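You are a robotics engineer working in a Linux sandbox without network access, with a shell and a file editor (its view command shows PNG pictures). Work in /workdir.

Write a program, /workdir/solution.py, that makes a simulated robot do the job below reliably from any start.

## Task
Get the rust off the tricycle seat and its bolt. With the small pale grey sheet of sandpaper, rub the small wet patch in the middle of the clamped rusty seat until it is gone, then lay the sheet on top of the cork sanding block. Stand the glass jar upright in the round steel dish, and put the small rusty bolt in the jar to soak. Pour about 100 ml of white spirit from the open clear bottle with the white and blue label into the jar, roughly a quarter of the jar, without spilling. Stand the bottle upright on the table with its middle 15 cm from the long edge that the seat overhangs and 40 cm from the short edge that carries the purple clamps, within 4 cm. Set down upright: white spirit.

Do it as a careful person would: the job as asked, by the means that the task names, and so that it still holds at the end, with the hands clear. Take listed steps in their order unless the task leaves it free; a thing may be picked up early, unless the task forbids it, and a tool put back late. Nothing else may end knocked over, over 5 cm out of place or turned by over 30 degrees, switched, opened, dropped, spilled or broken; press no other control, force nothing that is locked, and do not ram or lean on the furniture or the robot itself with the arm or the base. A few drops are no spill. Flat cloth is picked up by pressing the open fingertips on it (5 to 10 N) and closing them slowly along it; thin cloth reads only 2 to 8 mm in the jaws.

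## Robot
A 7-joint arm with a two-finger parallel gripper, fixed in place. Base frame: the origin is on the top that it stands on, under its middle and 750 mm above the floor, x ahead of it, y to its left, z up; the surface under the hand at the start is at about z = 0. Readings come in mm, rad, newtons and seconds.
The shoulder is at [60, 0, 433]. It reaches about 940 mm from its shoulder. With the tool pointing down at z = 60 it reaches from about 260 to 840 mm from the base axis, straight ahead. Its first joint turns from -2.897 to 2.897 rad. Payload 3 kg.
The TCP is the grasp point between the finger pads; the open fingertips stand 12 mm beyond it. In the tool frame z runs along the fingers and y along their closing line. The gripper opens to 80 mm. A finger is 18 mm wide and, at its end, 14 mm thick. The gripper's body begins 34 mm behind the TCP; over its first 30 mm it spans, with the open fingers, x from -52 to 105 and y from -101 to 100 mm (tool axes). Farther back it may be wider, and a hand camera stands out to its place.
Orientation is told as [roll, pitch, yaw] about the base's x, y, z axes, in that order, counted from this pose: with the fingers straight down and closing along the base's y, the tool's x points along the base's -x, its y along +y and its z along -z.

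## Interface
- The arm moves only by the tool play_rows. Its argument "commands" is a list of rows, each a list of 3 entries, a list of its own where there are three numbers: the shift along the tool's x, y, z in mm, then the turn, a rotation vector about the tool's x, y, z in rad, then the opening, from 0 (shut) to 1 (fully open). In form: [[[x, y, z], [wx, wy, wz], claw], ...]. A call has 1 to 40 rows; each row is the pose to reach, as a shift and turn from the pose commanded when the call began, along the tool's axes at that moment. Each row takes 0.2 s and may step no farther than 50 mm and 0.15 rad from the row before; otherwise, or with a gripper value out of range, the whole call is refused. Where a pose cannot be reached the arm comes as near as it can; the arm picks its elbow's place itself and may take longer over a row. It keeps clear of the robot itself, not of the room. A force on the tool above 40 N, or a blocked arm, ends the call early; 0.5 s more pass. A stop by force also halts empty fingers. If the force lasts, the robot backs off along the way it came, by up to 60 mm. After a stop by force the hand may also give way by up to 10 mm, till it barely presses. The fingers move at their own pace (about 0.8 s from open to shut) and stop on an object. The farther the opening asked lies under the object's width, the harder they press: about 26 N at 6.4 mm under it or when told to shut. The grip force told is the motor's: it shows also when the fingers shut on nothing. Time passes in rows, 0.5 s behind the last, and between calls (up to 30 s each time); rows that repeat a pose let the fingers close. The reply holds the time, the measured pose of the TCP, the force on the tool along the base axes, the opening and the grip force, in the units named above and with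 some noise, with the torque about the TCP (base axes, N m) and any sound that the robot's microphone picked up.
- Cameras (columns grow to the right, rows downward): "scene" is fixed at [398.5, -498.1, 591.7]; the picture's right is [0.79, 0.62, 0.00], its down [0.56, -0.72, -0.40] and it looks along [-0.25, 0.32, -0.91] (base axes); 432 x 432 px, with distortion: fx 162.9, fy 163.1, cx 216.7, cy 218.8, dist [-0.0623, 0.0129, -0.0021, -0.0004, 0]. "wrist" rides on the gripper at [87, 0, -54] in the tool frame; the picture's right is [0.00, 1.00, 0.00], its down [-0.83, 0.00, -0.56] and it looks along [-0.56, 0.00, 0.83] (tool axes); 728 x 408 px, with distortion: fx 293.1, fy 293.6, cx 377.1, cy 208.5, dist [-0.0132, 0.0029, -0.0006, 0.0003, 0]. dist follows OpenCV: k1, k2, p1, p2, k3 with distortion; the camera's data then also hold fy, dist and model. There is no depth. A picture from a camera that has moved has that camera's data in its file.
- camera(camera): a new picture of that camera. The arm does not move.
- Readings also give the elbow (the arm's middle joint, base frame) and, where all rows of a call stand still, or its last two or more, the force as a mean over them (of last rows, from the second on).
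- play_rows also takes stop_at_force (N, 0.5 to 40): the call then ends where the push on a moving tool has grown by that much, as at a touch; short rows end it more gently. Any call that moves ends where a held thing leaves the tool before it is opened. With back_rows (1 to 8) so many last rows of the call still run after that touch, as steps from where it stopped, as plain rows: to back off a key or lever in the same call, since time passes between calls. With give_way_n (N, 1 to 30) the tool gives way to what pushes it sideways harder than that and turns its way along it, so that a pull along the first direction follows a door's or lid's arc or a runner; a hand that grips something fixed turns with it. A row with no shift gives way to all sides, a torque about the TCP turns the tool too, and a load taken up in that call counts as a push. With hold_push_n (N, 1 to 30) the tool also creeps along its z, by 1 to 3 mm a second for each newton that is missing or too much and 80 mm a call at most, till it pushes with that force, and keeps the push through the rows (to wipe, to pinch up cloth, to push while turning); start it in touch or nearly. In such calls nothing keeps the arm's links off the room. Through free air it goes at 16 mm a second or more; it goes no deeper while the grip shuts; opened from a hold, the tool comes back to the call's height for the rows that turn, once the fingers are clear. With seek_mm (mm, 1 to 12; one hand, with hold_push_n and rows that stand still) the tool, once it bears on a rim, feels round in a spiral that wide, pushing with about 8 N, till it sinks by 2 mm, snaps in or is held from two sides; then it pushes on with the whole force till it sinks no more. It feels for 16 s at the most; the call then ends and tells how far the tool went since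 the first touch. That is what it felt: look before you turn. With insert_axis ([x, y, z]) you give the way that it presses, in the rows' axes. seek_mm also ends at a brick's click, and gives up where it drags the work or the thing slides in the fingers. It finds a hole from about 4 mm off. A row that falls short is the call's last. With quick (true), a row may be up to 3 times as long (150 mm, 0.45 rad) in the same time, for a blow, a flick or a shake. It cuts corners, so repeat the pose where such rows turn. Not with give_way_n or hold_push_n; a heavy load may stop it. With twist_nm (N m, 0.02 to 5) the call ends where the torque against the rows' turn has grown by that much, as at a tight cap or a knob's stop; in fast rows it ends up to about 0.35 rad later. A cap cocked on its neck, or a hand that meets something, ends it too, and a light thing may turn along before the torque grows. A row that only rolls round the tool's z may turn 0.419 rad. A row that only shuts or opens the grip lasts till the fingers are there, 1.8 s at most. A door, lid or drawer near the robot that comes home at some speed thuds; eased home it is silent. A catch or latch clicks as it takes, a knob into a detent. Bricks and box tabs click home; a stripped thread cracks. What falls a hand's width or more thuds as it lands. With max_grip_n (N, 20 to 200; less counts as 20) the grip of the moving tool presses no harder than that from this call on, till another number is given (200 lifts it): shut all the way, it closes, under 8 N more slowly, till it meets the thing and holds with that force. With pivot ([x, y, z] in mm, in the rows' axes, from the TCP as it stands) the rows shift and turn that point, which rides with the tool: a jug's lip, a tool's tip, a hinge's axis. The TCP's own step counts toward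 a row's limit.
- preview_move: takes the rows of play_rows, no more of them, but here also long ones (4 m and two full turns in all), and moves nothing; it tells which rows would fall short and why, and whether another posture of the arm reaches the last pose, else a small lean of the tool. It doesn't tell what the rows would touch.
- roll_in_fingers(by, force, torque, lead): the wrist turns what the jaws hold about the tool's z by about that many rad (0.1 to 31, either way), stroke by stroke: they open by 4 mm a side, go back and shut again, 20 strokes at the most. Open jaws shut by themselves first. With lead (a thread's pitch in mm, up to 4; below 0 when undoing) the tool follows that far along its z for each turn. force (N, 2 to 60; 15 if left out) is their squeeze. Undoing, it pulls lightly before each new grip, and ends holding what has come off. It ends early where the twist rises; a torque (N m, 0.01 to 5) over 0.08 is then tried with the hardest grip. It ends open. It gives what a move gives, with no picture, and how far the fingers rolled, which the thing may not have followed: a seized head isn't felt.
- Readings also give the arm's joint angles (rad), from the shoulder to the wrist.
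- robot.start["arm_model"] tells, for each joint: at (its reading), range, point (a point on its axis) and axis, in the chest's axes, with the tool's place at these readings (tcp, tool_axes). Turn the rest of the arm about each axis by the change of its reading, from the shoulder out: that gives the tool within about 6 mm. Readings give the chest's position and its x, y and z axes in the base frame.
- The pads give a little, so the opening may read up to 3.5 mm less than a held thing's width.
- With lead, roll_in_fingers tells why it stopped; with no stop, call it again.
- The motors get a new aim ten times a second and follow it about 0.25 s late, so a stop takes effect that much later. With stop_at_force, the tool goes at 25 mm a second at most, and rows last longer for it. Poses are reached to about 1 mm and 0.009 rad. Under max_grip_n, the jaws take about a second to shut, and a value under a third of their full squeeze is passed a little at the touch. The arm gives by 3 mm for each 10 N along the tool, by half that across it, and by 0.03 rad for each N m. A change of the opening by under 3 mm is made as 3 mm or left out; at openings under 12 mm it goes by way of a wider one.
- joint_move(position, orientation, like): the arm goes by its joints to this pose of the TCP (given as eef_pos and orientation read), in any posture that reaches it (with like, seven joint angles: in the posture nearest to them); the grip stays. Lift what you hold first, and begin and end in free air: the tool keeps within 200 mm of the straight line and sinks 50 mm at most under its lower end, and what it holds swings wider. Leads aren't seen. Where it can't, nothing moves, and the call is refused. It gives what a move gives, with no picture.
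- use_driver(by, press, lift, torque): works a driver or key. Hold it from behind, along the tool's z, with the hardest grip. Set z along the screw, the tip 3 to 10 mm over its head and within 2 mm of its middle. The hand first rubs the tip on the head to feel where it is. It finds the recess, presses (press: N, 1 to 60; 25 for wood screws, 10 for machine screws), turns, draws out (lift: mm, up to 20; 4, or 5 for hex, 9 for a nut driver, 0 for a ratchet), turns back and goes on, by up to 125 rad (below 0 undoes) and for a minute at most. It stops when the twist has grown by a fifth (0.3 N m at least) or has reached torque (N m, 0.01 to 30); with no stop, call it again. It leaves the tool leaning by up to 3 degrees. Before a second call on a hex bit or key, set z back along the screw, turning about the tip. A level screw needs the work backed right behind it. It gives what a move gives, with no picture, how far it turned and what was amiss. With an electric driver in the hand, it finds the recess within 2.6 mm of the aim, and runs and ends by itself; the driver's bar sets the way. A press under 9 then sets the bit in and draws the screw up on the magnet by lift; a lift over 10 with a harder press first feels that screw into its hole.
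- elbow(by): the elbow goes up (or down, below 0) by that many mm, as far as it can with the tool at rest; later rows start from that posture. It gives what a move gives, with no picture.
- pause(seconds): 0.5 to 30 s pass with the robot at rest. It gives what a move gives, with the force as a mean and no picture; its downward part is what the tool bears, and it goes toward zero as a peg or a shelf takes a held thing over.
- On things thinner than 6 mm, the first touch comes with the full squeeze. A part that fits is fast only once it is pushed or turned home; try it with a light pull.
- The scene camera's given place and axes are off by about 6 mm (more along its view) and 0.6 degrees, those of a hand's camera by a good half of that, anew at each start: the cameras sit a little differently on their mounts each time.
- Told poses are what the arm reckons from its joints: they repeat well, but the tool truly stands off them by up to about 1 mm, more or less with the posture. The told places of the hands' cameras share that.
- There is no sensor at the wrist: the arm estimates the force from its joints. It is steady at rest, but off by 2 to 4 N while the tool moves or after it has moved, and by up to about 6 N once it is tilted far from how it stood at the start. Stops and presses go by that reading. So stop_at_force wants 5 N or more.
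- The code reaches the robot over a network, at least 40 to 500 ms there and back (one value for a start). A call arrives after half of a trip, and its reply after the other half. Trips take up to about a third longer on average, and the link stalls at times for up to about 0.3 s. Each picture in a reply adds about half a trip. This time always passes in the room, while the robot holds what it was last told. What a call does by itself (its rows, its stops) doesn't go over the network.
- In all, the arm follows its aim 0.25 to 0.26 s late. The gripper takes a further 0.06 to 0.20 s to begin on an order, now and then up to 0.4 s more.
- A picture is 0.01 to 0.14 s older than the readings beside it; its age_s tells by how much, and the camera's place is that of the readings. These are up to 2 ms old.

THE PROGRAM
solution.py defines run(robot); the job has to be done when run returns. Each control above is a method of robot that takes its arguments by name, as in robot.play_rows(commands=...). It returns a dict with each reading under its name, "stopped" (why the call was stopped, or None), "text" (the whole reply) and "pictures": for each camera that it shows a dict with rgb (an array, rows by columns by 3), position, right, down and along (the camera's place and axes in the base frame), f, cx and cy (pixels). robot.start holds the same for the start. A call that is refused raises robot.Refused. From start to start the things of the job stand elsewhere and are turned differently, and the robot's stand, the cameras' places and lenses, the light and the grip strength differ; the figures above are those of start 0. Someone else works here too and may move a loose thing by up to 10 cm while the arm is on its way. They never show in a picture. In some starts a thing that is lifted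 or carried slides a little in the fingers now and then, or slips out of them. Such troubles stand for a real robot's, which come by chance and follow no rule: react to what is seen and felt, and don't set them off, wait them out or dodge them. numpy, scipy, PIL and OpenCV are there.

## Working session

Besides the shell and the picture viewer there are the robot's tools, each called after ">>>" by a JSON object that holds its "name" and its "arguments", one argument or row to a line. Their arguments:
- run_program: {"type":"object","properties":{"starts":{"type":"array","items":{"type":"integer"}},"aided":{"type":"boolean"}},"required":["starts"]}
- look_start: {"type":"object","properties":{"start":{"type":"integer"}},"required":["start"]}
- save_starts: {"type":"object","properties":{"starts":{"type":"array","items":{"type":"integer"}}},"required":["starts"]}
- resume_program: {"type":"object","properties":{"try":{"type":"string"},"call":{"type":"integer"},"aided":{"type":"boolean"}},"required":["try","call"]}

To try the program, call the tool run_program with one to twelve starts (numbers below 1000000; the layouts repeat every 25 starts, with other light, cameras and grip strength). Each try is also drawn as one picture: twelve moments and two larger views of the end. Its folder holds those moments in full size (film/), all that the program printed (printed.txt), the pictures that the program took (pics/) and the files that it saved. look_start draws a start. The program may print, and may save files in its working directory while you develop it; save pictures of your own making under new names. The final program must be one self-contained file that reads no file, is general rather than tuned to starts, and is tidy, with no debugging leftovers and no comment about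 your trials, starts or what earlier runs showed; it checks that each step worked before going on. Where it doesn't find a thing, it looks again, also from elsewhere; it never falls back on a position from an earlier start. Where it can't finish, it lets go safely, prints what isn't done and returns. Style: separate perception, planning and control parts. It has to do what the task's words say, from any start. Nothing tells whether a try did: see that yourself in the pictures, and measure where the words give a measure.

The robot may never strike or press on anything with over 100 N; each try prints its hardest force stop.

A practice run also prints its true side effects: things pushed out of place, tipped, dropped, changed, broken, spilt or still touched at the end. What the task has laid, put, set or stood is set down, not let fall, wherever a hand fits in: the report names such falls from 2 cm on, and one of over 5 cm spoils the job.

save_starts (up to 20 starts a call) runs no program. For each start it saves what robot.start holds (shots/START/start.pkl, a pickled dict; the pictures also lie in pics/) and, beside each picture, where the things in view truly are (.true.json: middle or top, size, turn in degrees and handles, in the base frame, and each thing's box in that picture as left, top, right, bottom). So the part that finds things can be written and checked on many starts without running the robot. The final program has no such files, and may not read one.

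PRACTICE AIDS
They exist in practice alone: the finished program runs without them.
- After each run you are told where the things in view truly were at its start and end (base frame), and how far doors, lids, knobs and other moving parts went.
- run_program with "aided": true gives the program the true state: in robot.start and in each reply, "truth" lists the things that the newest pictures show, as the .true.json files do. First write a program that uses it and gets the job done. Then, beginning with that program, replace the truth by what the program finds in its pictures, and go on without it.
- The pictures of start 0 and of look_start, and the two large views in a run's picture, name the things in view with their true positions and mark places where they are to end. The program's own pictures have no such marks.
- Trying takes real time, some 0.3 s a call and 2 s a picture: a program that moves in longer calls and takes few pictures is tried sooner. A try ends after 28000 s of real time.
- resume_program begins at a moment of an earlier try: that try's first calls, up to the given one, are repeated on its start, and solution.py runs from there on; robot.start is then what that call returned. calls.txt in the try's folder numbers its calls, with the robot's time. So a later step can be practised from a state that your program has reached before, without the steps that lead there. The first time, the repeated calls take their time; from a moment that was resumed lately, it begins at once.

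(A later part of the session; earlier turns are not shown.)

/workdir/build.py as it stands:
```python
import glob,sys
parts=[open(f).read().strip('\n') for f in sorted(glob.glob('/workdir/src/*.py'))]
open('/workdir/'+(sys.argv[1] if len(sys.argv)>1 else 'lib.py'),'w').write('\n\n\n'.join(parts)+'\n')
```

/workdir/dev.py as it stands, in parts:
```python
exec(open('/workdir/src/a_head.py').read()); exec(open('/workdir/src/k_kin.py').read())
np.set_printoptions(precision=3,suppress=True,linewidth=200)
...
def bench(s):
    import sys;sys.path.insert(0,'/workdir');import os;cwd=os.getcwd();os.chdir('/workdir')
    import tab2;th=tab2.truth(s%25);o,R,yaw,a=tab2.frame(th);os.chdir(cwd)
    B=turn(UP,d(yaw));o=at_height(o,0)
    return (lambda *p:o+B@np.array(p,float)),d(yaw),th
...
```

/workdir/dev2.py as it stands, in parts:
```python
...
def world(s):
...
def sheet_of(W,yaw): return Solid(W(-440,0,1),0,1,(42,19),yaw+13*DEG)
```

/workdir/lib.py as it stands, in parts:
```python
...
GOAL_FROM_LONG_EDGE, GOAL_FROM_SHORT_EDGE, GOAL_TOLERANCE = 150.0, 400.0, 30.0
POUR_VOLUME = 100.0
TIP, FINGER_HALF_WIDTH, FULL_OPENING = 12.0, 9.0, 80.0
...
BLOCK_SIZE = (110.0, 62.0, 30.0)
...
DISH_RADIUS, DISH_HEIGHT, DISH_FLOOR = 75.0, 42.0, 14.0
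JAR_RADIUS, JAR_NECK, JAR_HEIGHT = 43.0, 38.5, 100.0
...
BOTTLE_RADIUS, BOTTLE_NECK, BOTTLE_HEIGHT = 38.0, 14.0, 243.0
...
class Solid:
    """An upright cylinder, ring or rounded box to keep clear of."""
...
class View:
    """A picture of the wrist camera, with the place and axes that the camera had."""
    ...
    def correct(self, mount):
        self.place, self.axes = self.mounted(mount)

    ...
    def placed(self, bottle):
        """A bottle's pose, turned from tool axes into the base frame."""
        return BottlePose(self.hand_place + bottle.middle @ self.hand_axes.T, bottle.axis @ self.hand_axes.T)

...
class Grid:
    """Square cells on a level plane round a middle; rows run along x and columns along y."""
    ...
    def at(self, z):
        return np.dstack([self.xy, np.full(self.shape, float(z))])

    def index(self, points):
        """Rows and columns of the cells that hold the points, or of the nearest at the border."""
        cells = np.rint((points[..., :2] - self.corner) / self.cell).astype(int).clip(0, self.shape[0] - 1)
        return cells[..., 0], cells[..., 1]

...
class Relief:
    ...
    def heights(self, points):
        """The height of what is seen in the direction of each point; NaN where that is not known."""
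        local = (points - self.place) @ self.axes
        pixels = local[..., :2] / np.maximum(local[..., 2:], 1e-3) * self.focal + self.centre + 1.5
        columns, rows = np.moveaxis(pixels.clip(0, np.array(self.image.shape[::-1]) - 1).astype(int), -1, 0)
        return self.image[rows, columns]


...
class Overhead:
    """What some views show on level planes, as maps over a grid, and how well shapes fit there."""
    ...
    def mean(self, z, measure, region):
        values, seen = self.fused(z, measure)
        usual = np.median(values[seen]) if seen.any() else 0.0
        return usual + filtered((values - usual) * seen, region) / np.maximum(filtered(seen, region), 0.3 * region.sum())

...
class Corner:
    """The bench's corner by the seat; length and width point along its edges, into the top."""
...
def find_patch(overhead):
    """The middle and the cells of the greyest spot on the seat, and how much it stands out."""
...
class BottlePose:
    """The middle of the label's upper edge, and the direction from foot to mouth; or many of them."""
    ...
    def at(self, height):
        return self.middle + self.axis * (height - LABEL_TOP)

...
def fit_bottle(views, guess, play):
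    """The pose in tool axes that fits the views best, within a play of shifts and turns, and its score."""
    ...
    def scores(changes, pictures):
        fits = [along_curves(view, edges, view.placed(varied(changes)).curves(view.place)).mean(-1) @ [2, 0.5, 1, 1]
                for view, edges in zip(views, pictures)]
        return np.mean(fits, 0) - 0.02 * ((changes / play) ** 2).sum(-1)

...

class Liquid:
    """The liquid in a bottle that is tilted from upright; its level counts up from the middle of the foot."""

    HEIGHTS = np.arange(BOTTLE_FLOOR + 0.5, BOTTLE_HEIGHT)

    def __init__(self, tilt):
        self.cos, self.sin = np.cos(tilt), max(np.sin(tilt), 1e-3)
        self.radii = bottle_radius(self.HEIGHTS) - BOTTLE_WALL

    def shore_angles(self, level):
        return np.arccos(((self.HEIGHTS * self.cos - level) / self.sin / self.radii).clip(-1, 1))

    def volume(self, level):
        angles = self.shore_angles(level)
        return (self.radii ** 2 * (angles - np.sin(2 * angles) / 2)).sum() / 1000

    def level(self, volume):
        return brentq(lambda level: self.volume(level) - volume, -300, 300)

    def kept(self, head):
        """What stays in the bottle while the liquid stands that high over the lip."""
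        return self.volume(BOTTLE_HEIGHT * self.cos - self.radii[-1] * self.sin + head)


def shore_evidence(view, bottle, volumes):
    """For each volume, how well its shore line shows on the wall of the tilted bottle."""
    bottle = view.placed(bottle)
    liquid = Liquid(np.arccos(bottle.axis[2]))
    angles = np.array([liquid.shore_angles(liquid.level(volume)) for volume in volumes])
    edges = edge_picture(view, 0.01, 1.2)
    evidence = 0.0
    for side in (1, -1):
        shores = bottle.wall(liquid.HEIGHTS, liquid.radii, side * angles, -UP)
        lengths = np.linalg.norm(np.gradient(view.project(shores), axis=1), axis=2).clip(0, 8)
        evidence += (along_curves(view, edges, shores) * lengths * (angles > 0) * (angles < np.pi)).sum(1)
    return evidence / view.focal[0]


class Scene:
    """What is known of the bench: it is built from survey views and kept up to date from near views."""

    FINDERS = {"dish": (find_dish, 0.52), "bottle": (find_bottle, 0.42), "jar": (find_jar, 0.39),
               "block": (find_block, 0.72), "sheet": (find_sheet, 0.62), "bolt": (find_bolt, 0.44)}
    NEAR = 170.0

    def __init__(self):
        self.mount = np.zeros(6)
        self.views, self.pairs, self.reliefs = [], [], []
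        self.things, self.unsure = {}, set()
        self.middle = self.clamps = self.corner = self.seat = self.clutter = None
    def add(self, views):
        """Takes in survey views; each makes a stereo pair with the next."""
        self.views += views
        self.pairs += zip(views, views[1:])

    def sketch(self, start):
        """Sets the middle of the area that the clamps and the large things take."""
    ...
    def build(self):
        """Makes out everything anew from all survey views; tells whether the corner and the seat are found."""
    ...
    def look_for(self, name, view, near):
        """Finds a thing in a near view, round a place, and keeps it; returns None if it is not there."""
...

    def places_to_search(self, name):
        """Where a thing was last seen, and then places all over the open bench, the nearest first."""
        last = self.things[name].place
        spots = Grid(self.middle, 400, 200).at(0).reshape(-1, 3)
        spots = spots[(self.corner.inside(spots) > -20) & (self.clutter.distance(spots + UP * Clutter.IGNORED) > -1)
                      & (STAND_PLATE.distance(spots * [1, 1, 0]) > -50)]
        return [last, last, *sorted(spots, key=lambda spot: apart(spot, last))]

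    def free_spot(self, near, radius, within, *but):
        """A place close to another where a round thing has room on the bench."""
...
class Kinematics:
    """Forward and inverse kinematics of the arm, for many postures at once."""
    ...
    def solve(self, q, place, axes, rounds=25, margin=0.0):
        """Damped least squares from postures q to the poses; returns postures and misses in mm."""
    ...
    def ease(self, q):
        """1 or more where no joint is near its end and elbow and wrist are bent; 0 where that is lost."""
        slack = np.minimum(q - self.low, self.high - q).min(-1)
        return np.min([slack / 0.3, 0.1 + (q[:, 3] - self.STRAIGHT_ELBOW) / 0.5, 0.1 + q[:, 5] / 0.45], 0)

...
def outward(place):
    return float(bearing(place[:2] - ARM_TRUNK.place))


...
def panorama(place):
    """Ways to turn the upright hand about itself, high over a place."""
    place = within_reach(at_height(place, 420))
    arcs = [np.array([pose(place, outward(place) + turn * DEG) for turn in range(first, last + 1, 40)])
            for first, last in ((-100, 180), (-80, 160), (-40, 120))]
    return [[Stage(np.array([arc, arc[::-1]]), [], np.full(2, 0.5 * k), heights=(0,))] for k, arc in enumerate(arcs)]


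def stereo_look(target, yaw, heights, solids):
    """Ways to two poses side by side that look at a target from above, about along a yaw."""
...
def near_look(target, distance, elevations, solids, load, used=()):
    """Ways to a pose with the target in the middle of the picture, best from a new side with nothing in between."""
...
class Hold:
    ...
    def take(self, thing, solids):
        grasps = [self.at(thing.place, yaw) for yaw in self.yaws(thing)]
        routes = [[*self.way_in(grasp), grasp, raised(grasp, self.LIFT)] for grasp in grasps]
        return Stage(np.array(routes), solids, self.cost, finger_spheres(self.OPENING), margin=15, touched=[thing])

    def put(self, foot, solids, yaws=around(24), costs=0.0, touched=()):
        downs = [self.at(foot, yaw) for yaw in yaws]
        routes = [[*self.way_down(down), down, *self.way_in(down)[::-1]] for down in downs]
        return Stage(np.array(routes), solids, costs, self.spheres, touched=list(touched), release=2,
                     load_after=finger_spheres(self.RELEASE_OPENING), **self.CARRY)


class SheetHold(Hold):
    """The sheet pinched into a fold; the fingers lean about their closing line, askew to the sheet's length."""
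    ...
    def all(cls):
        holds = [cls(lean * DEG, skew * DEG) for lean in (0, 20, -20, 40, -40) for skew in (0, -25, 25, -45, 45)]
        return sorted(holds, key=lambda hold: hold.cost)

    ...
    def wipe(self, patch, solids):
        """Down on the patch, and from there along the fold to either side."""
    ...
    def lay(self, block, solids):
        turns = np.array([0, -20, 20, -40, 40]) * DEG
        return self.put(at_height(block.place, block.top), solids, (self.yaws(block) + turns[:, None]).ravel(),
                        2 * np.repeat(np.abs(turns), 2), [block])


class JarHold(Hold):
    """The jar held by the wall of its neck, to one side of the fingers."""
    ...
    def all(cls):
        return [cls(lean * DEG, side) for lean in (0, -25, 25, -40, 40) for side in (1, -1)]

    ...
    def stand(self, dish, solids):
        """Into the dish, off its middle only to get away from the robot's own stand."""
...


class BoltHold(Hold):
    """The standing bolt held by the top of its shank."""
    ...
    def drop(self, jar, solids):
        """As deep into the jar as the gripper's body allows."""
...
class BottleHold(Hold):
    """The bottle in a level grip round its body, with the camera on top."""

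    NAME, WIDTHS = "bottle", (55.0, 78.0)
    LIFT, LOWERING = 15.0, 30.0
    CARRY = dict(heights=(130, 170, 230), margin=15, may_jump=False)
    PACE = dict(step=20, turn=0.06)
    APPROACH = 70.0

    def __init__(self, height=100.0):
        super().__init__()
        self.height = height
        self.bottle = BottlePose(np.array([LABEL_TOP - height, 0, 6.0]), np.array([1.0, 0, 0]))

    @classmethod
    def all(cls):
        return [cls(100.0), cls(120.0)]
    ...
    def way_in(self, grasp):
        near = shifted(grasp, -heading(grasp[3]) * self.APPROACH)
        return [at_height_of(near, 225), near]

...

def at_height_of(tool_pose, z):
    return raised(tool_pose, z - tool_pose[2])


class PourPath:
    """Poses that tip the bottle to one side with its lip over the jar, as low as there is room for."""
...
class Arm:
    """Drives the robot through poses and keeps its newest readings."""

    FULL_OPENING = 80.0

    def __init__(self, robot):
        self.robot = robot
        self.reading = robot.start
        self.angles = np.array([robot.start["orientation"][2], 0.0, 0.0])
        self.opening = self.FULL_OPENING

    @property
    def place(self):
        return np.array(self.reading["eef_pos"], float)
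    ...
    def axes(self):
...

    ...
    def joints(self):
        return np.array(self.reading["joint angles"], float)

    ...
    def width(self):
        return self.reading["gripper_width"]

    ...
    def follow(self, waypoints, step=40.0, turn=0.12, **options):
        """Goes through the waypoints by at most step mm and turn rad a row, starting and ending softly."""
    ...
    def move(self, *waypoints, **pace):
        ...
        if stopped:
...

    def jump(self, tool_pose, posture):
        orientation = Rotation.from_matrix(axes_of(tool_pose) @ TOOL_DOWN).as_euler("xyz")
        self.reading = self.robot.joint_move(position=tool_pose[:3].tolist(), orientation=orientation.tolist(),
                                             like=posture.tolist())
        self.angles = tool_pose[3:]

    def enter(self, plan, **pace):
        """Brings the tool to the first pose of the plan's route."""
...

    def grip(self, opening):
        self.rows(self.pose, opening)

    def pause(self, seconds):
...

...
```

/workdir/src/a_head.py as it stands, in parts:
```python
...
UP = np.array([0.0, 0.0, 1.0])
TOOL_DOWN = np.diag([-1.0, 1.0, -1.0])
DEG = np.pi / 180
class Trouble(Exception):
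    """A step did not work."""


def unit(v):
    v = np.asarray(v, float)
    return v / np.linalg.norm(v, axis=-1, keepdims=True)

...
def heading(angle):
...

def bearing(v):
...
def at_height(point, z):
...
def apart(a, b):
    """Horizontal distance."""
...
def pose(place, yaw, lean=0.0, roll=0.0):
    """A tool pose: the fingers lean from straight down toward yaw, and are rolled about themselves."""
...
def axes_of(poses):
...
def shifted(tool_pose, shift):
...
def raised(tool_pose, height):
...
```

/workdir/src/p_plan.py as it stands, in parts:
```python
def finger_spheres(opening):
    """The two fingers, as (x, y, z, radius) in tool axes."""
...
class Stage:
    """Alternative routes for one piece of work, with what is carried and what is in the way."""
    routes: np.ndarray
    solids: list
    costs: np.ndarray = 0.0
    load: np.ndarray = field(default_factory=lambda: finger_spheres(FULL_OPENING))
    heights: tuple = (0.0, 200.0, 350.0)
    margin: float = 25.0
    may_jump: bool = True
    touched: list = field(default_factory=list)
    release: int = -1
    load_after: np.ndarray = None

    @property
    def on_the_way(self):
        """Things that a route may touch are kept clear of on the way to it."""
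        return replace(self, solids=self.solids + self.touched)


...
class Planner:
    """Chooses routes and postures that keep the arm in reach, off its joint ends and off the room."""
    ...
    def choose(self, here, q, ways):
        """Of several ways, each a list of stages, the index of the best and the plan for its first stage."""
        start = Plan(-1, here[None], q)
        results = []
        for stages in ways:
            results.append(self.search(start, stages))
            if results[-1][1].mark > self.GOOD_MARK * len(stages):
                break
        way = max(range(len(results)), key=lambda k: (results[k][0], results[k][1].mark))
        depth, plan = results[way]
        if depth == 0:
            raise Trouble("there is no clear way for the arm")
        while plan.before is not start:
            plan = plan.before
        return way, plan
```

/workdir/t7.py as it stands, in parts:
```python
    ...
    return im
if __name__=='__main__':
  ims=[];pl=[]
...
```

```bash
cd /workdir && export OMP_NUM_THREADS=1 OPENBLAS_NUM_THREADS=1 && cat > ed.py <<'E'
def edit(p,*pairs):
    p=p if '/' in p or p.startswith(('t','dev','sol')) else 'src/'+p
    s=open(p).read()
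    for a,b in pairs:
        assert s.count(a)>=1,(p,a)
        s=s.replace(a,b)
    open(p,'w').write(s)
def between(p,a,b,new):
    p='src/'+p;s=open(p).read();i=s.index(a);j=s.index(b,i+1) if b else len(s)
    open(p,'w').write(s[:i]+new+s[j:])
E
python - <<'E'
from ed import *
edit('r_arm.py',("    FULL_OPENING = 80.0\n\n",""),("self.FULL_OPENING","FULL_OPENING"),
('''        orientation = Rotation.from_matrix(axes_of(tool_pose) @ TOOL_DOWN).as_euler("xyz")
''','''        with warnings.catch_warnings(action="ignore"):
            orientation = Rotation.from_matrix(axes_of(tool_pose) @ TOOL_DOWN).as_euler("xyz")
'''),
('''    def grip(self''','''    def feel(self, tool_pose, step=3.0, force=6.0):
        """Goes gently toward a pose; returns how far from it something was met, or None."""
        for _ in range(2):
            if not self.follow(tool_pose, step, stop_at_force=force):
                return None
            short = float(np.linalg.norm(self.place - tool_pose[:3]))
            if short < 14:
                break
        return short

    def touch(self, down, early=25.0):
        """Comes down till what is held, or the fingers, rest on something about at a pose."""
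        short = self.feel(raised(down, -8), force=5.0)
        if short is None or short > early + 8:
            raise Trouble("the hand did not come to rest where it should")

    def press(self, poses, force, openings=None):
        """Rows under a steady push straight down."""
        stopped = self.rows(poses, openings, hold_push_n=force, insert_axis=(self.axes.T @ -UP).tolist())
        if stopped:
            raise Trouble(f"pressing was stopped: {stopped}")

    def grip(self'''))
edit('q_routes.py',("at_height_of(near, 225)","raised(near, self.OVER_MOUTH - near[2])"),("    APPROACH = 70.0\n","    APPROACH, OVER_MOUTH = 70.0, BOTTLE_HEIGHT + 42\n"),
('''def at_height_of(tool_pose, z):
    return raised(tool_pose, z - tool_pose[2])


''',''))
edit('g_scene.py',('''{"dish": (find_dish, 0.52), "bottle": (find_bottle, 0.42),''','''{"bottle": (find_bottle, 0.42), "dish": (find_dish, 0.52),'''))
edit('a_head.py',('''    """A step did not work."""
''','''    """A step did not work."""


class NoWay(Trouble):
    """The arm cannot get there."""
'''))
edit('p_plan.py',('raise Trouble("there is no clear','raise NoWay("there is no clear'))
edit('f_bottle.py',('''class Liquid:''','''class Liquid:'''),('''def shore_evidence(''','''def tilt_keeping(volume, head):
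    """The tilt at which the bottle keeps that volume."""
    return brentq(lambda tilt: Liquid(tilt).kept(head) - max(volume, 3.0), 20 * DEG, 120 * DEG)


def shore_evidence('''))
E
cat > src/s_scout.py <<'E'
class Scout:
    """Moves the hand's camera about till the scene is made out, and brings the hand to things."""

    LOOKS = {"bottle": (130, 270), "dish": (20, 260), "jar": (70, 220), "block": (30, 210), "sheet": (0, 190),
             "bolt": (15, 190)}

    def __init__(self, arm, planner, scene):
        self.arm, self.planner, self.scene = arm, planner, scene
        self.hold = None

    @property
    def load(self):
        return finger_spheres(self.arm.width) if self.hold is None else self.hold.spheres

    def obstacles(self, *but):
        return self.scene.obstacles(*but, self.hold and self.hold.NAME)

    def view(self):
        view = View(self.arm.picture(), self.arm.place, self.arm.axes, self.arm.width)
        view.correct(self.scene.mount)
        return view

    def go(self, ways):
        """Brings the hand to the beginning of the best route; returns the way's index and that route."""
        way, plan = self.planner.choose(self.arm.pose, self.arm.joints, ways)
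        self.arm.enter(plan, **(self.hold.PACE if self.hold else {}))
        return way, plan.route

    def survey_along(self, ways):
        """Adds a view from each pose of a route to the survey, if the arm can get there."""
        try:
            _, route = self.go(ways)
        except NoWay:
            return
        views = [self.view()]
        for tool_pose in route[1:]:
            self.arm.move(tool_pose)
            views.append(self.view())
        self.scene.add(views)

    def survey(self):
        scene = self.scene
        self.survey_along(panorama(self.arm.place))
        scene.sketch(self.arm.place)
        for turn in np.array([-60, 60, 180]) * DEG:
            self.survey_along(stereo_look(scene.middle, outward(scene.middle) + turn, [400], []))
        scene.build()
        targets = [scene.things["dish"].place, scene.things["bottle"].place]
        for turn in np.array([0, 60, -60]) * DEG:
            for target in [*targets, scene.seat.place]:
                yaw = bearing(target - scene.middle) + turn
                self.survey_along(stereo_look(target, yaw, [280, 340, 400], self.obstacles()))
            if scene.build():
                break
        else:
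            raise Trouble("the seat and the bench's edges are not to be made out")
        for name in scene.FINDERS:
            if name in scene.unsure:
                self.locate(name)

    def look_at(self, target, distance, elevations=(56, 42, 28), used=()):
        self.go(near_look(target, distance, elevations, self.obstacles(), self.load, used))
        return self.view()

    def locate(self, name):
        """Looks for a thing from near by: where it was, from another side, and then all over the bench."""
        height, distance = self.LOOKS[name]
        for place in self.scene.places_to_search(name):
            try:
                view = self.look_at(place + UP * height, distance, used=[self.arm.angles[0]])
            except NoWay:
                continue
            if self.scene.look_for(name, view, place):
                return self.scene.things[name]
        raise Trouble(f"the {name} is not to be seen")

    def see(self, name):
        """Finds a thing again: from where the hand is, or else from elsewhere."""
        return self.scene.look_for(name, self.view(), self.scene.things[name].place) or self.locate(name)

    def approach(self, name, ways_to):
        """Goes to where a route to a thing begins, and fits the route to what is seen from there."""
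        if name in self.scene.unsure:
            self.locate(name)
        for _ in range(5):
            planned = self.scene.things[name]
            way, route = self.go(ways_to(planned))
            seen = self.scene.look_for(name, self.view(), planned.place)
            if seen is None:
                self.locate(name)
            elif np.linalg.norm(seen.place - planned.place) < 10 and abs(np.sin(seen.yaw - planned.yaw)) < 0.12:
                return way, shifted(route, seen.place - planned.place)
        raise Trouble(f"the {name} is not where it is looked for")
E
cat > src/t_job.py <<'E'
class Pouring:
    """Tips the held bottle over the jar, and tells from the shore line in it how much has run out."""

    VOLUMES = np.arange(2.5, 700, 2.5)
    PLAY = np.array([2.5, 1.2, 2.0, 1e-3, 0.04, 0.015])
    CLEAR_SHORE = 0.4

    def __init__(self, arm, scout):
        self.arm, self.scout = arm, scout
        self.full = self.left = self.path = None
        self.tilt, self.head = 0.0, 3.0

    def tip(self, tilt, turn=0.06):
        waypoints, self.tilt = self.path.between(self.tilt, tilt), tilt
        self.arm.move(waypoints, step=15, turn=turn)

    def gauge(self, tilts, least, most):
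        """The volume in the bottle and how clearly it shows; the tilts end before one at which it would run out."""
        hold, views = self.scout.hold, []
        volumes = self.VOLUMES[(self.VOLUMES >= least) & (self.VOLUMES <= most)]
        volume, clearness = 0.0, 0.0
        for tilt in tilts:
            if clearness > self.CLEAR_SHORE and volume > Liquid(tilt).kept(1.0):
                break
            self.tip(tilt)
            self.arm.pause(1.0)
            views.append(self.scout.view())
            bottle, _ = fit_bottle(views, hold.bottle, self.PLAY)
            evidence = np.mean([shore_evidence(view, bottle, volumes) for view in views], 0)
            volume, clearness = volumes[evidence.argmax()], evidence.max()
        hold.bottle = bottle
        return volume, clearness

    def pour_once(self, wanted):
        """Lets most of what is too much in the bottle run out, and measures what is left."""
        aim = wanted + 0.12 * (self.left - wanted)
        tilt = min(tilt_keeping(aim, self.head), PourPath.TILTS[-1])
        self.tip(min(tilt_keeping(self.left, 2.0), tilt))
        self.tip(tilt, 0.0025)
        self.arm.pause(4.0)
        expected = min(Liquid(tilt).kept(self.head), self.left)
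        tilts = tilt_keeping(expected, 0.0) - np.array([2, 6, 10]) * DEG
        volume, clearness = self.gauge(tilts, Liquid(tilt).kept(-2.0) - 10, self.left + 8)
        self.left = volume if clearness > 0.5 * self.CLEAR_SHORE else expected
        self.head = min(np.arange(0, 10, 0.25), key=lambda head: abs(Liquid(tilt).kept(head) - self.left))

    def run(self, path):
        self.path, self.tilt = path, 0.0
        try:
            if self.full is None:
                self.full = self.left = self.gauge(np.array([70, 77, 82, 86]) * DEG, 50, 700)[0]
            wanted = max(self.full - POUR_VOLUME, 0.0)
            for _ in range(6):
                if self.left < wanted + 6:
                    break
                self.pour_once(wanted)
        finally:
            self.tip(0.0)
        if abs(self.full - self.left - POUR_VOLUME) > 25:
            raise Trouble(f"about {self.full - self.left:.0f} ml have run out")


class Job:
    """The steps of the job. Each can be begun again from wherever trouble has left things."""

    ATTEMPTS = 4

    def __init__(self, robot):
        self.troubles = (Trouble, robot.Refused)
        self.arm, self.scene = Arm(robot), Scene()
        self.scout = Scout(self.arm, Planner(Kinematics(robot.start)), self.scene)
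        self.pouring = Pouring(self.arm, self.scout)
        self.patch = None

    @property
    def steps(self):
        return [("finding the things on the bench", self.scout.survey),
                ("rubbing the wet patch off the seat", self.rub_patch),
                ("laying the sheet on the block", self.lay_sheet),
                ("standing the jar in the dish", self.stand_jar),
                ("putting the bolt in the jar", self.soak_bolt),
                ("pouring the white spirit into the jar", self.pour),
                ("standing the bottle at its place", self.stand_bottle)]

    def run(self):
        for number, (_, step) in enumerate(self.steps):
            if not self.attempt(step):
                self.attempt(self.let_go)
                print("Not done:", "; ".join(words for words, _ in self.steps[number:]))
                return
        print("The job is done.")

    def attempt(self, step):
        for _ in range(self.ATTEMPTS):
            try:
                step()
                return True
            except self.troubles as trouble:
                print("Trouble:", trouble)
            try:
                self.recover()
            except self.troubles as trouble:
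                print("Trouble in backing off:", trouble)
        return False

    def holds_still(self):
        hold = self.scout.hold
        return hold is not None and hold.WIDTHS[0] <= self.arm.width <= hold.WIDTHS[1]

    def check_grip(self):
        if not self.holds_still():
            raise Trouble(f"the {self.scout.hold.NAME} is not in the fingers")

    def recover(self):
        """Notes a lost thing as lying somewhere under the hand, and backs the hand off."""
        arm, hold = self.arm, self.scout.hold
        if hold is not None and not self.holds_still():
            self.scene.lose(hold.NAME, arm.place)
            self.scout.hold = None
            arm.grip(hold.OPENING)
        if self.scout.hold is None and arm.place[2] < 250:
            arm.follow(shifted(arm.pose, -60 * arm.axes[:, 2]), step=15)
        arm.follow(raised(arm.pose, np.clip(300 - arm.place[2], 0, 50)), step=15)

    def let_go(self):
        """Sets down what is held on a free part of the bench."""
        hold = self.scout.hold
        if hold is not None:
            spot = self.scene.free_spot(at_height(self.arm.place, 0), 60, 250, hold.NAME)
            self.set_down(self.scout.go([[hold.put(spot, self.scout.obstacles())]])[1])

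    def pick(self, holds, then):
        """Takes a thing, unless it is held, in the hold that best suits the stages that follow."""
        if self.scout.hold is not None:
            return self.scout.hold
        arm, name = self.arm, holds[0].NAME
        arm.grip(holds[0].OPENING)

        def ways(thing):
            solids = self.scout.obstacles(name)
            return [[hold.take(thing, solids), *then(hold, solids)] for hold in holds]

        way, (_, near, grasp, lifted) = self.scout.approach(name, ways)
        hold = holds[way]
        arm.opening = hold.OPENING
        arm.move(near, step=25)
        if name == "sheet":
            arm.touch(grasp, 6)
            arm.press([arm.pose] * 14, 7.0, np.maximum(np.linspace(hold.OPENING, -10, 14), 0))
        else:
            if name == "bottle":
                grasp = self.line_up(hold, grasp)
            if (arm.feel(grasp, 6.0, 8.0) or 0) > 4:
                self.scene.unsure.add(name)
                raise Trouble(f"the hand met something on its way to the {name}")
            arm.rows([arm.pose] * 8, np.maximum(np.linspace(hold.OPENING, -0.4 * hold.OPENING, 8), 0))
        self.scout.hold = hold
        self.check_grip()
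        arm.move(raised(grasp, lifted[2] - grasp[2]), step=10)
        self.check_grip()
        return hold

    def line_up(self, hold, grasp):
        """Centres the open fingers on the bottle from right before it; returns the pose for the grasp."""
        view = self.scout.view()
        middle = grasp[:3] + axes_of(grasp) @ hold.bottle.middle
        guess = BottlePose((middle - view.hand_place) @ view.hand_axes, UP @ view.hand_axes)
        seen, score = fit_bottle([view], guess, np.array([1.0, 3.0, 3.0, 1e-3, 2e-3, 2e-3]))
        if score < 1.3:
            self.scene.unsure.add("bottle")
            raise Trouble("the bottle is not before the fingers")
        shift = at_height(view.placed(seen).middle - middle, 0)
        self.arm.move(shifted(grasp, shift - heading(grasp[3]) * 55), step=15)
        return shifted(grasp, shift)

    def set_down(self, route):
        """Lowers what is held along a route till it rests, lets it go and draws the hand back."""
        arm, hold = self.arm, self.scout.hold
        _, near, down, *away = route
        arm.move(near, step=15)
        self.check_grip()
        foot = down[:3] - hold.at(np.zeros(3), down[3])[:3]
        if hold.NAME == "bolt":
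            arm.feel(down, 4.0, 5.0)
        else:
            arm.touch(down)
        self.scout.hold = None
        self.scene.expect(hold.NAME, foot)
        if hold.NAME == "sheet":
            arm.press([arm.pose] * 12, 3.0, np.minimum(np.linspace(4, 1.2 * hold.OPENING, 12), hold.OPENING))
        else:
            arm.grip(hold.RELEASE_OPENING)
        arm.move(away[0], step=12)
        arm.move(away[1], step=25)

    def inspect_seat(self, target):
        view = self.scout.look_at(target, 165, (22, 27, 34, 45))
        return find_patch(Overhead([view], Grid(target, 80, 1.0)))

    def take_sheet(self):
        block = self.scene.things["block"]
        return self.pick(SheetHold.all(), lambda hold, solids: [
            hold.wipe(self.patch, solids), hold.lay(block, [solid for solid in solids if solid is not block])])

    def rub_patch(self):
        arm = self.arm
        if self.patch is None:
            self.patch, _, _ = self.inspect_seat(self.scene.seat.place)
        hold = self.take_sheet()
        _, (above, down, *ends, _) = self.scout.go([[hold.wipe(self.patch, self.scout.obstacles())]])
        for end, rows in zip(ends, (40, 76)):
            arm.move(above, raised(down, 25), step=20)
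            arm.touch(down, 8)
            arm.press([arm.pose] * 10, 5.0)
            for part in np.array_split(np.linspace(down, end, rows + 1)[1:], (rows + 39) // 40):
                arm.press(raised(part, arm.place[2] - down[2]), 5.0)
            arm.move(raised(end, 60), step=15)
            self.check_grip()
        self.inspect_seat(self.patch)

    def lay_sheet(self):
        hold = self.take_sheet()
        self.set_down(self.scout.approach("block", lambda block: [[hold.lay(block, self.scout.obstacles("block"))]])[1])
        sheet = self.scout.see("sheet")
        if sheet.place[2] < BLOCK_SIZE[2] or self.scene.things["block"].distance(sheet.place - UP * 30) > -8:
            raise Trouble("the sheet does not lie well on the block")

    def stand_jar(self):
        things = self.scene.things
        hold = self.pick(JarHold.all(), lambda hold, solids: [hold.stand(things["dish"], solids)])
        self.set_down(self.scout.approach("dish", lambda dish: [[hold.stand(dish, self.scout.obstacles("dish"))]])[1])
        if apart(self.scout.see("jar").place, things["dish"].place) > DISH_RADIUS - JAR_RADIUS:
            raise Trouble("the jar does not stand in the dish")

    def soak_bolt(self):
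        self.pick(BoltHold.all(), lambda hold, solids: [])
        self.set_down(self.scout.approach("jar", lambda jar: [
            [hold.drop(jar, self.scout.obstacles("jar"))] for hold in BoltHold.all()])[1])
        self.scout.see("jar")
        del self.scene.things["bolt"]

    def bottle_stages(self, hold, solids):
        jar = self.scene.things["jar"]
        spot = self.scene.free_spot(self.scene.bottle_goal, BOTTLE_RADIUS, 18, "bottle")
        return [hold.pour(jar, [solid for solid in solids if solid is not jar]), hold.put(spot, solids)]

    def pour(self):
        hold = self.pick(BottleHold.all(), self.bottle_stages)
        _, route = self.scout.go([self.bottle_stages(hold, self.scout.obstacles())])
        self.check_grip()
        self.pouring.run(PourPath(hold, self.scene.things["jar"], route[0, 3], np.sign(route[1, 5] - route[0, 5]),
                                  self.scout.obstacles("jar")))

    def stand_bottle(self):
        hold = self.pick(BottleHold.all(), lambda hold, solids: self.bottle_stages(hold, solids)[1:])
        self.set_down(self.scout.go([self.bottle_stages(hold, self.scout.obstacles())[1:]])[1])
        if apart(self.scout.see("bottle").place, self.scene.bottle_goal) > GOAL_TOLERANCE:
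            raise Trouble("the bottle does not stand at its place")


def run(robot):
    Job(robot).run()
E
python - <<'E'
from ed import *
edit('g_scene.py',('''    def places_to_search(''','''    def expect(self, name, foot):
        """Notes a thing as resting on a point, till it is seen."""
        thing = self.things[name]
        self.things[name] = replace(thing, place=foot, top=thing.top + foot[2] - thing.place[2])

    def lose(self, name, near):
        self.expect(name, at_height(near, 0))
        self.unsure.add(name)

    def places_to_search('''))
E
cat > devrun.py <<'E'
"""Development wrapper: runs lib.Job with logging."""
import sys,os,time,pickle,traceback;sys.path.insert(0,'/workdir')
import lib
from lib import *
from dev2 import world,kin_of,say
np.set_printoptions(precision=1,suppress=True,linewidth=200)
S=int(os.getcwd().split('start')[-1]) if 'start' in os.getcwd() else 0
OUT=None
def note(*a):
    global OUT
    OUT=OUT or open('dev.txt','w');print(*a,file=OUT,flush=True)
def caller():
    return '/'.join(f.name for f in traceback.extract_stack()[:-2] if f.filename.endswith('lib.py') and f.name not in('run','attempt','view','<lambda>'))
def instrument(job):
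    W,yaw,th,fx=world(S);B=Rotation.from_rotvec(UP*yaw).as_matrix();b=lambda p:((np.asarray(p)[:3]-W(0,0,0))@B)
    arm=job.arm;count=[0];state={};os.makedirs('log',exist_ok=True)
    NAMES=dict(jar='glass jar',dish='steel parts dish',bottle='white spirit bottle',block='sanding block',sheet='sandpaper',bolt='rusty bolt')
    def picture():
        r=arm.robot.camera(camera='wrist');c=dict(r['pictures']['wrist']);c.update(tag=caller(),tcp=arm.place,axes=arm.axes,truth=r.get('truth'),width=arm.width,mount=job.scene.mount)
        state['truth']={t['name']:t for t in c['truth'] or []};pickle.dump(c,open(f'log/{count[0]:03d}.pkl','wb'));count[0]+=1
        state['all']={**state.get('all',{}),**state['truth']};return c
    arm.picture=picture
    def err(name,thing,src='truth'):
        t=state.get(src,{}).get(NAMES[name]);return f"err {apart(t['centre'],thing.place):.1f}" if t and thing else ''
    def wrap_(obj,name,after):
        f=getattr(obj,name)
        def g(*a,**k):
            t=time.process_time()
            try: r=f(*a,**k)
            except Exception as e: note(f"  {name} raised {e!r} in {caller()}");raise
            after(r,a,time.process_time()-t);return r
        setattr(obj,name,g)
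    sc=job.scene;scores=[]
    for n,(f,e) in list(Scene.FINDERS.items()):
        def g(*a,f=f,n=n):
            r=f(*a);scores.append(round(r[1],2));return r
        Scene.FINDERS[n]=(g,e)
    def took(): r=list(scores);scores.clear();return r
    wrap_(sc,'sketch',lambda r,a,t:note('middle',b(sc.middle),took()))
    wrap_(sc,'build',lambda r,a,t:note(f'build {r} {t:.0f}s goal',b(sc.bottle_goal)[:2],'seat',b(sc.seat.place)[:2],'mount',sc.mount*[1,1,1,57,57,57],took(),[err(n,v,'all')[4:] for n,v in sc.things.items()],sc.unsure or ''))
    wrap_(sc,'look_for',lambda r,a,t:note(f'#{count[0]-1} look {a[0]}',r and b(r.place),took(),err(a[0],r)))
    wrap_(job.scout.planner,'choose',lambda r,a,t:note(f"  plan {caller().split('/')[-2:][0]} way{r[0]} {'J' if r[1].entry is not None else ''} mark {r[1].mark:.2f} lean {r[1].route[-1][4]/DEG:.0f} {t:.0f}s") if t>8 or r[1].mark<0.3 or r[0]>0 else None)
    wrap_(job,'pick',lambda r,a,t:note(f"held {r.NAME} w {arm.width} grip {arm.reading['grip_force']} t {arm.reading['clock']}"))
    wrap_(arm,'touch',lambda r,a,t:note(f"  touch {arm.place[2]-a[0][2]:.1f} w {arm.width}"))
    wrap_(job,'inspect_seat',lambda r,a,t:note(f"#{count[0]-1} patch",b(r[0])[:2],np.sum(r[1]),np.round(r[2],2)))
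    wrap_(job.pouring,'gauge',lambda r,a,t:note(f"#{count[0]-1} gauge",np.round(r,2).tolist(),job.scout.hold.bottle.middle,job.scout.hold.bottle.axis[1:]/DEG,f"w {arm.width}"))
    wrap_(job.pouring,'pour_once',lambda r,a,t:note(f"  left {job.pouring.left} head {job.pouring.head}"))
    rows=arm.rows
    def rows_(*a,**k):
        r=rows(*a,**k);arm.calls=getattr(arm,'calls',0)+1
        if r and 'stop_at_force' not in k: note('  STOP',r[:120],caller(),b(arm.place))
        return r
    arm.rows=rows_
    att=job.attempt
    def attempt(step):
        snap(job,step.__name__);r=att(step);note(f"== {step.__name__} {r} t {arm.reading['clock']}");return r
    job.attempt=attempt
def snap(job,name):
    sc=job.scene
    st=dict(scene={k:getattr(sc,k) for k in vars(sc) if k not in('views','pairs','reliefs') and not callable(getattr(sc,k))},hold=job.scout.hold,angles=job.arm.angles,opening=job.arm.opening,patch=job.patch,joints=job.arm.joints,pose=job.arm.pose,clock=job.arm.reading['clock'])
    if st['scene']['clutter'] is not None: st['scene']['clutter'].room=st['scene']['clutter'].room.astype(np.float32)
    pickle.dump(st,open(f'before_{name}.pkl','wb'))
def restore(job,folder,name):
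    st=pickle.load(open(f'/workdir/runs/{folder}/before_{name}.pkl','rb'))
    vars(job.scene).update(st['scene']);job.scout.hold=st['hold'];job.arm.angles=st['angles'];job.arm.opening=st['opening'];job.patch=st['patch'];return st
def make(robot):
    if 'arm_model' not in robot.start: robot.start.update({k:v for k,v in pickle.load(open(f'/workdir/shots/{S%25}/start.pkl','rb')).items() if k=='arm_model'})
    job=Job(robot);instrument(job);return job
def run(robot):
    try: make(robot).run()
    except Exception: note(traceback.format_exc());raise
E
python build.py && python -c "import devrun" && cat > solution.py <<'E'
import sys;sys.path.insert(0,'/workdir')
from devrun import run
E
```

```text
(no output)
```

>>> {"name": "run_program", "arguments": {
  "starts": [18],
  "aided": true
}}

```text
start 18: the program crashed; ended at 93 s after 41 calls; force stops 0; side effects: none; picture: runs/031_start18/film.png
truly, at the start (base frame, mm): sandpaper middle [380.0, 270.0, 1.0], its own corners [[352.0, 307.0, 0.0], [371.0, 225.0, 0.0], [408.0, 233.0, 0.0], [389.0, 315.0, 0.0]], 100% lying open; sanding block middle [608.0, 259.0, 15.0], turned -113.0 degrees; glass jar middle [267.0, 430.0, 50.0], turned 8.0 degrees; steel parts dish middle [187.0, 169.0, 21.0], turned 94.0 degrees; rusty bolt middle [323.0, 208.0, 15.0], turned 168.0 degrees; white spirit bottle middle [533.0, 110.0, 122.0], turned -97.0 degrees
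truly, at the end (base frame, mm): sandpaper middle [380.0, 270.0, 1.0], its own corners [[352.0, 307.0, 0.0], [371.0, 225.0, 0.0], [408.0, 233.0, 0.0], [389.0, 315.0, 0.0]], 100% lying open; sanding block middle [608.0, 259.0, 15.0], turned -113.0 degrees; glass jar middle [267.0, 430.0, 50.0], turned 8.0 degrees; steel parts dish middle [187.0, 169.0, 21.0], turned 94.0 degrees; white spirit bottle middle [533.0, 110.0, 122.0], turned -97.0 degrees; tricycle seat middle [594.0, 450.0, 8.0], turned -90.0 degrees; side bar clamp middle [467.0, 545.0, -112.0], turned -77.0 degrees; corner bar clamp middle [630.0, 551.0, -112.0], turned -88.0 degrees; side clamp release lever middle [458.0, 583.0, -40.0], turned to -0.0 degrees (shut 0.0, open 12.0); side clamp jaw middle [459.0, 577.0, -72.0], slid to 45.6 (shut 0.0, open 195.0); corner clamp release lever middle [629.0, 589.0, -40.0], turned to -0.0 degrees (shut 0.0, open 12.0); corner clamp jaw middle [629.0, 584.0, -72.0], slid to 45.6 (shut 0.0, open 195.0); side clamp trigger middle [447.0, 630.0, -93.0], turned to -0.0 degrees (shut 0.0, open 17.0)
truly, parts that move: lamp head turns from -30 (shut) to 30 (open) degrees: 0 at the start, 0 to 0 on the way, 0 at the end; cordless drill gear slider slides from 0 (shut) to 14 (open) mm: 0 at the start, 0 to 0 on the way, 0 at the end; lamp button slides from 0 (shut) to 4 (open) mm: -0 at the start, -0 to -0 on the way, -0 at the end; cordless drill reversing slider slides from 0 (shut) to 6 (open) mm: 0 at the start, 0 to 0 on the way, 0 at the end; cordless drill wire brush turns from 0 (shut) to 360 (open) degrees: 0 at the start, 0 to 0 on the way, 0 at the end; side clamp release lever turns from 0 (shut) to 12 (open) degrees: -0 at the start, -0 to -0 on the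 way, -0 at the end; corner clamp release lever turns from 0 (shut) to 12 (open) degrees: -0 at the start, -0 to -0 on the way, -0 at the end; side clamp jaw slides from 0 (shut) to 195 (open) mm: 45.6 at the start, 45.6 to 45.6 on the way, 45.6 at the end
Traceback (most recent call last):
  File "/workdir/devrun.py", line 70, in run
    try: make(robot).run()
         ~~~~~~~~~~~~~~~^^
  File "/workdir/lib.py", line 1699, in run
    if not self.attempt(step):
           ~~~~~~~~~~~~^^^^^^
  File "/workdir/devrun.py", line 56, in attempt
    snap(job,step.__name__);r=att(step);note(f"== {step.__name__} {r} t {arm.reading['clock']}");return r
                              ~~~^^^^^^
  File "/workdir/lib.py", line 1708, in attempt
    step()
    ~~~~^^
  File "/workdir/lib.py", line 1576, in survey
    self.locate(name)
    ~~~~~~~~~~~^^^^^^
  File "/workdir/lib.py", line 1587, in locate
    view = self.look_at(place + UP * height, distance, used=[self.arm.angles[0]])
  File "/workdir/lib.py", line 1579, in look_at
    self.go(near_look(target, distance, elevations, self.obstacles(), self.load, used))
            ~~~~~~~~~^^^^^^^^^^^^^^^^^^^^^^^^^^^^^^^^^^^^^^^^^^^^^^^^^^^^^^^^^^^^^^^^^
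  File "/workdir/lib.py", line 1164, in near_look
    gap = min(solid.distance(line).min() for solid in [*solids, STAND_PLATE] if solid.distance(target) > 1)
  File "/workdir/lib.py", line 1164, in <genexpr>
    gap = min(solid.distance(line).min() for solid in [*solids, STAND_PLATE] if solid.distance(target) > 1)
                                                                                ~~~~~~~~~~~~~~^^^^^^^^
  File "/workdir/lib.py", line 591, in distance
    return ndimage.map_coordinates(self.room, np.moveaxis(cells, -1, 0), order=1, mode="nearest")
           ~~~~~~~~~~~~~~~~~~~~~~~^^^^^^^^^^^^^^^^^^^^^^^^^^^^^^^^^^^^^^^^^^^^^^^^^^^^^^^^^^^^^^^
RuntimeError: input and output rank must be > 0
```

```bash
cd /workdir && export OMP_NUM_THREADS=1 OPENBLAS_NUM_THREADS=1 && cat runs/031_start18/dev.txt | head -5 && python - <<'E'
from ed import *
edit('e_room.py',('''        return ndimage.map_coordinates(self.room, np.moveaxis(cells, -1, 0), order=1, mode="nearest")''',
'''        return ndimage.map_coordinates(self.room, cells.reshape(-1, 3).T, order=1, mode="nearest").reshape(cells.shape[:-1])'''))
E
cat > mock.py <<'E'
"""Offline run of the job's control and planning: perfect arm, no perception. usage: mock.py run_or_start ..."""
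import sys,os,time,pickle,glob
import lib
from lib import *
from dev2 import world,sheet_of
from multiprocessing import Pool
class Refused(Exception): pass
class Fake:
    Refused=Refused
    def __init__(s,S):
        s.start=pickle.load(open(f'/workdir/shots/{S%25}/start.pkl','rb'));s.kin=Kinematics(s.start);s.q=np.array(s.start['joint angles'])[None];s.w=80;s.t=0;s.job=None
        s.p=np.array(s.start['eef_pos']);s.R=Rotation.from_euler('xyz',s.start['orientation']).as_matrix()@TOOL_DOWN;s.jumps=0;s.ease=9
    def read(s,stopped=None):
        with warnings.catch_warnings(action='ignore'): o=Rotation.from_matrix(s.R@TOOL_DOWN).as_euler('xyz')
        return {'eef_pos':s.p,'orientation':o,'joint angles':s.q[0],'gripper_width':s.w,'stopped':stopped,'clock':s.t,'grip_force':0}
    def play_rows(s,commands,stop_at_force=None,**k):
        assert len(commands)<=40
        p,R=s.p,s.R;last=(np.zeros(3),Rotation.identity())
        for sh,tu,cl in commands:
            r=Rotation.from_rotvec(tu)
            if np.linalg.norm(sh-last[0])>50 or (last[1].inv()*r).magnitude()>0.15 or not 0<=cl<=1: raise Refused('row')
            last=(np.array(sh),r);s.p,s.R=p+R@sh,R@r.as_matrix();s.q,miss=s.kin.solve(s.q,s.p,s.R,8);s.t+=0.2;s.ease=min(s.ease,s.kin.ease(s.q)[0])
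            if miss[0]>5: print('   short',miss)
            s.w=cl*80 if cl>0 else (70 if s.R[2,0]>0.9 or s.w==70 else 4)
        s.t+=0.5
        if stop_at_force==5.0: s.p=s.p+UP*8;return s.read('touch')
        return s.read()
    def joint_move(s,position,orientation,like):
        s.p=np.array(position);s.R=Rotation.from_euler('xyz',orientation).as_matrix()@TOOL_DOWN;s.q=np.array(like)[None];s.t+=4;s.jumps+=1;return s.read()
    def pause(s,seconds): s.t+=seconds;return s.read()
def one(arg):
    S=int(arg.split('start')[-1]);robot=Fake(S);job=Job(robot);sc=job.scene;W,yaw,th,fx=world(S);out=[]
    if 'start' in arg:
        st=pickle.load(open(f'runs/{arg}/before_rub_patch.pkl','rb'));vars(sc).update(st['scene']);job.arm.angles=st['angles'];robot.p=st['pose'][:3];robot.R=axes_of(st['pose']);robot.q=st['joints'][None];job.arm.reading=robot.read()
    else:
        class U:
            top=300
            def distance(s,p): return np.min([f.distance(p) for f in fx[1:]],0)
        hid={7:(-487,-87),19:(-470,-197),21:(-432,-169),22:(-486,-61)}
        sc.things=dict(th,sheet=replace(sheet_of(W,yaw),place=W(-440,0,0)));sc.things.setdefault('bolt',Solid(W(*hid.get(S,(-500,-60)),0) if S else np.array([69.,-160,0]),6,29))
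        sc.seat=Solid(W(-622,240,16),85,16);sc.clutter=U();sc.corner=Corner(W(-720,270,0),heading(yaw),heading(yaw-np.pi/2));sc.middle=W(-440,0,0)
    job.scout.view=lambda:None;sc.look_for=lambda n,v,p:sc.things[n]
    job.line_up=lambda h,g:g
    def seat(target):
        job.scout.look_at(target,165,(22,27,34,45));return W(-617,236,16),0,0
    exec(open('mock_hooks.py').read(),dict(globals(),**locals()))
    ch=job.scout.planner.choose
    def choose(*a):
        w,p=ch(*a);out.append(f"{w or ''}{'j' if p.entry is not None else ''}{'!' if p.mark<0.25 else '.'}");return w,p
    job.scout.planner.choose=choose
    t=time.time()
    for words,step in job.steps[1:]:
        out.append(' '+step.__name__[:5]+':')
        try: step()
        except (Trouble,Refused) as e: out.append(f'FAIL({e})');break
        if step.__name__=='pour': out.append(f"lip{job.pouring.path.heights[-3]:.0f}")
    return f"{arg} {time.time()-t:.0f}s sim{robot.t:.0f} ease{robot.ease:.2f}"+''.join(out)
if __name__=='__main__':
    with Pool(2) as p:
        for o in p.imap(one,sys.argv[1:]): print(o,flush=True)
E
cat > mock_hooks.py <<'E'
job.inspect_seat=seat
def gauge(tilts,least,most):
    for t in tilts: job.pouring.tip(t)
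    return (140. if job.pouring.full is None else 42.),1
job.pouring.gauge=gauge
E
python build.py && time python mock.py $(seq 0 24)
```

```text
middle [-497.5  -12.     0. ] [0.73, 0.38]
build True 32s goal [-318.9  121.5] seat [-633.8  240.6] mount [ 1.7 -0.1 -0.4 -0.   0.4  0. ] [0.54, 0.81, 0.55, 1.01, 0.77, 0.33] ['0.0', '1.4', '1.0', '1.0', '0.5', '3.2'] {'bolt'}
build True 43s goal [-318.9  121.5] seat [-634.3  238.4] mount [ 1.4  0.1 -0.3 -0.   0.4  0. ] [0.55, 0.81, 0.56, 1.07, 0.75, 0.35] ['0.0', '1.4', '1.0', '1.0', '0.5', '3.2'] {'bolt'}
Traceback (most recent call last):
  File "/workdir/devrun.py", line 70, in run
0 16s sim22 ease0.82 rub_p:.2.FAIL(there is no clear way for the arm)
1 14s sim21 ease0.83 rub_p:.2.FAIL(there is no clear way for the arm)
2 16s sim23 ease0.78 rub_p:.j.FAIL(there is no clear way for the arm)
3 15s sim23 ease1.01 rub_p:.2.FAIL(there is no clear way for the arm)
4 5s sim27 ease-0.05 rub_p:.j!FAIL(there is no clear way for the arm)
5 12s sim18 ease0.29 rub_p:..FAIL(there is no clear way for the arm)
6 16s sim23 ease0.98 rub_p:..FAIL(there is no clear way for the arm)
7 17s sim26 ease1.19 rub_p:.2j.FAIL(there is no clear way for the arm)
8 5s sim23 ease0.95 rub_p:.6!FAIL(there is no clear way for the arm)
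9 13s sim19 ease0.72 rub_p:.2.FAIL(there is no clear way for the arm)
10 8s sim25 ease1.28 rub_p:.15!FAIL(there is no clear way for the arm)
11 16s sim19 ease0.93 rub_p:.1.FAIL(there is no clear way for the arm)
12 11s sim25 ease0.56 rub_p:.j.FAIL(there is no clear way for the arm)
13 20s sim20 ease1.05 rub_p:.2.FAIL(there is no clear way for the arm)
14 14s sim21 ease0.82 rub_p:.2.FAIL(there is no clear way for the arm)
15 18s sim25 ease0.80 rub_p:..FAIL(there is no clear way for the arm)
16 19s sim24 ease1.05 rub_p:.2.FAIL(there is no clear way for the arm)
17 9s sim21 ease0.54 rub_p:.2.FAIL(there is no clear way for the arm)
18 20s sim21 ease1.03 rub_p:.1.FAIL(there is no clear way for the arm)
19 14s sim23 ease0.77 rub_p:.2.FAIL(there is no clear way for the arm)
20 14s sim24 ease0.92 rub_p:.j.FAIL(there is no clear way for the arm)
21 7s sim25 ease1.10 rub_p:.6.FAIL(there is no clear way for the arm)
22 20s sim21 ease1.02 rub_p:.1.FAIL(there is no clear way for the arm)
23 10s sim23 ease1.21 rub_p:.15!FAIL(there is no clear way for the arm)
24 16s sim19 ease0.92 rub_p:.2.FAIL(there is no clear way for the arm)
real	2m58.897s
user	5m42.139s
sys	0m1.833s
```

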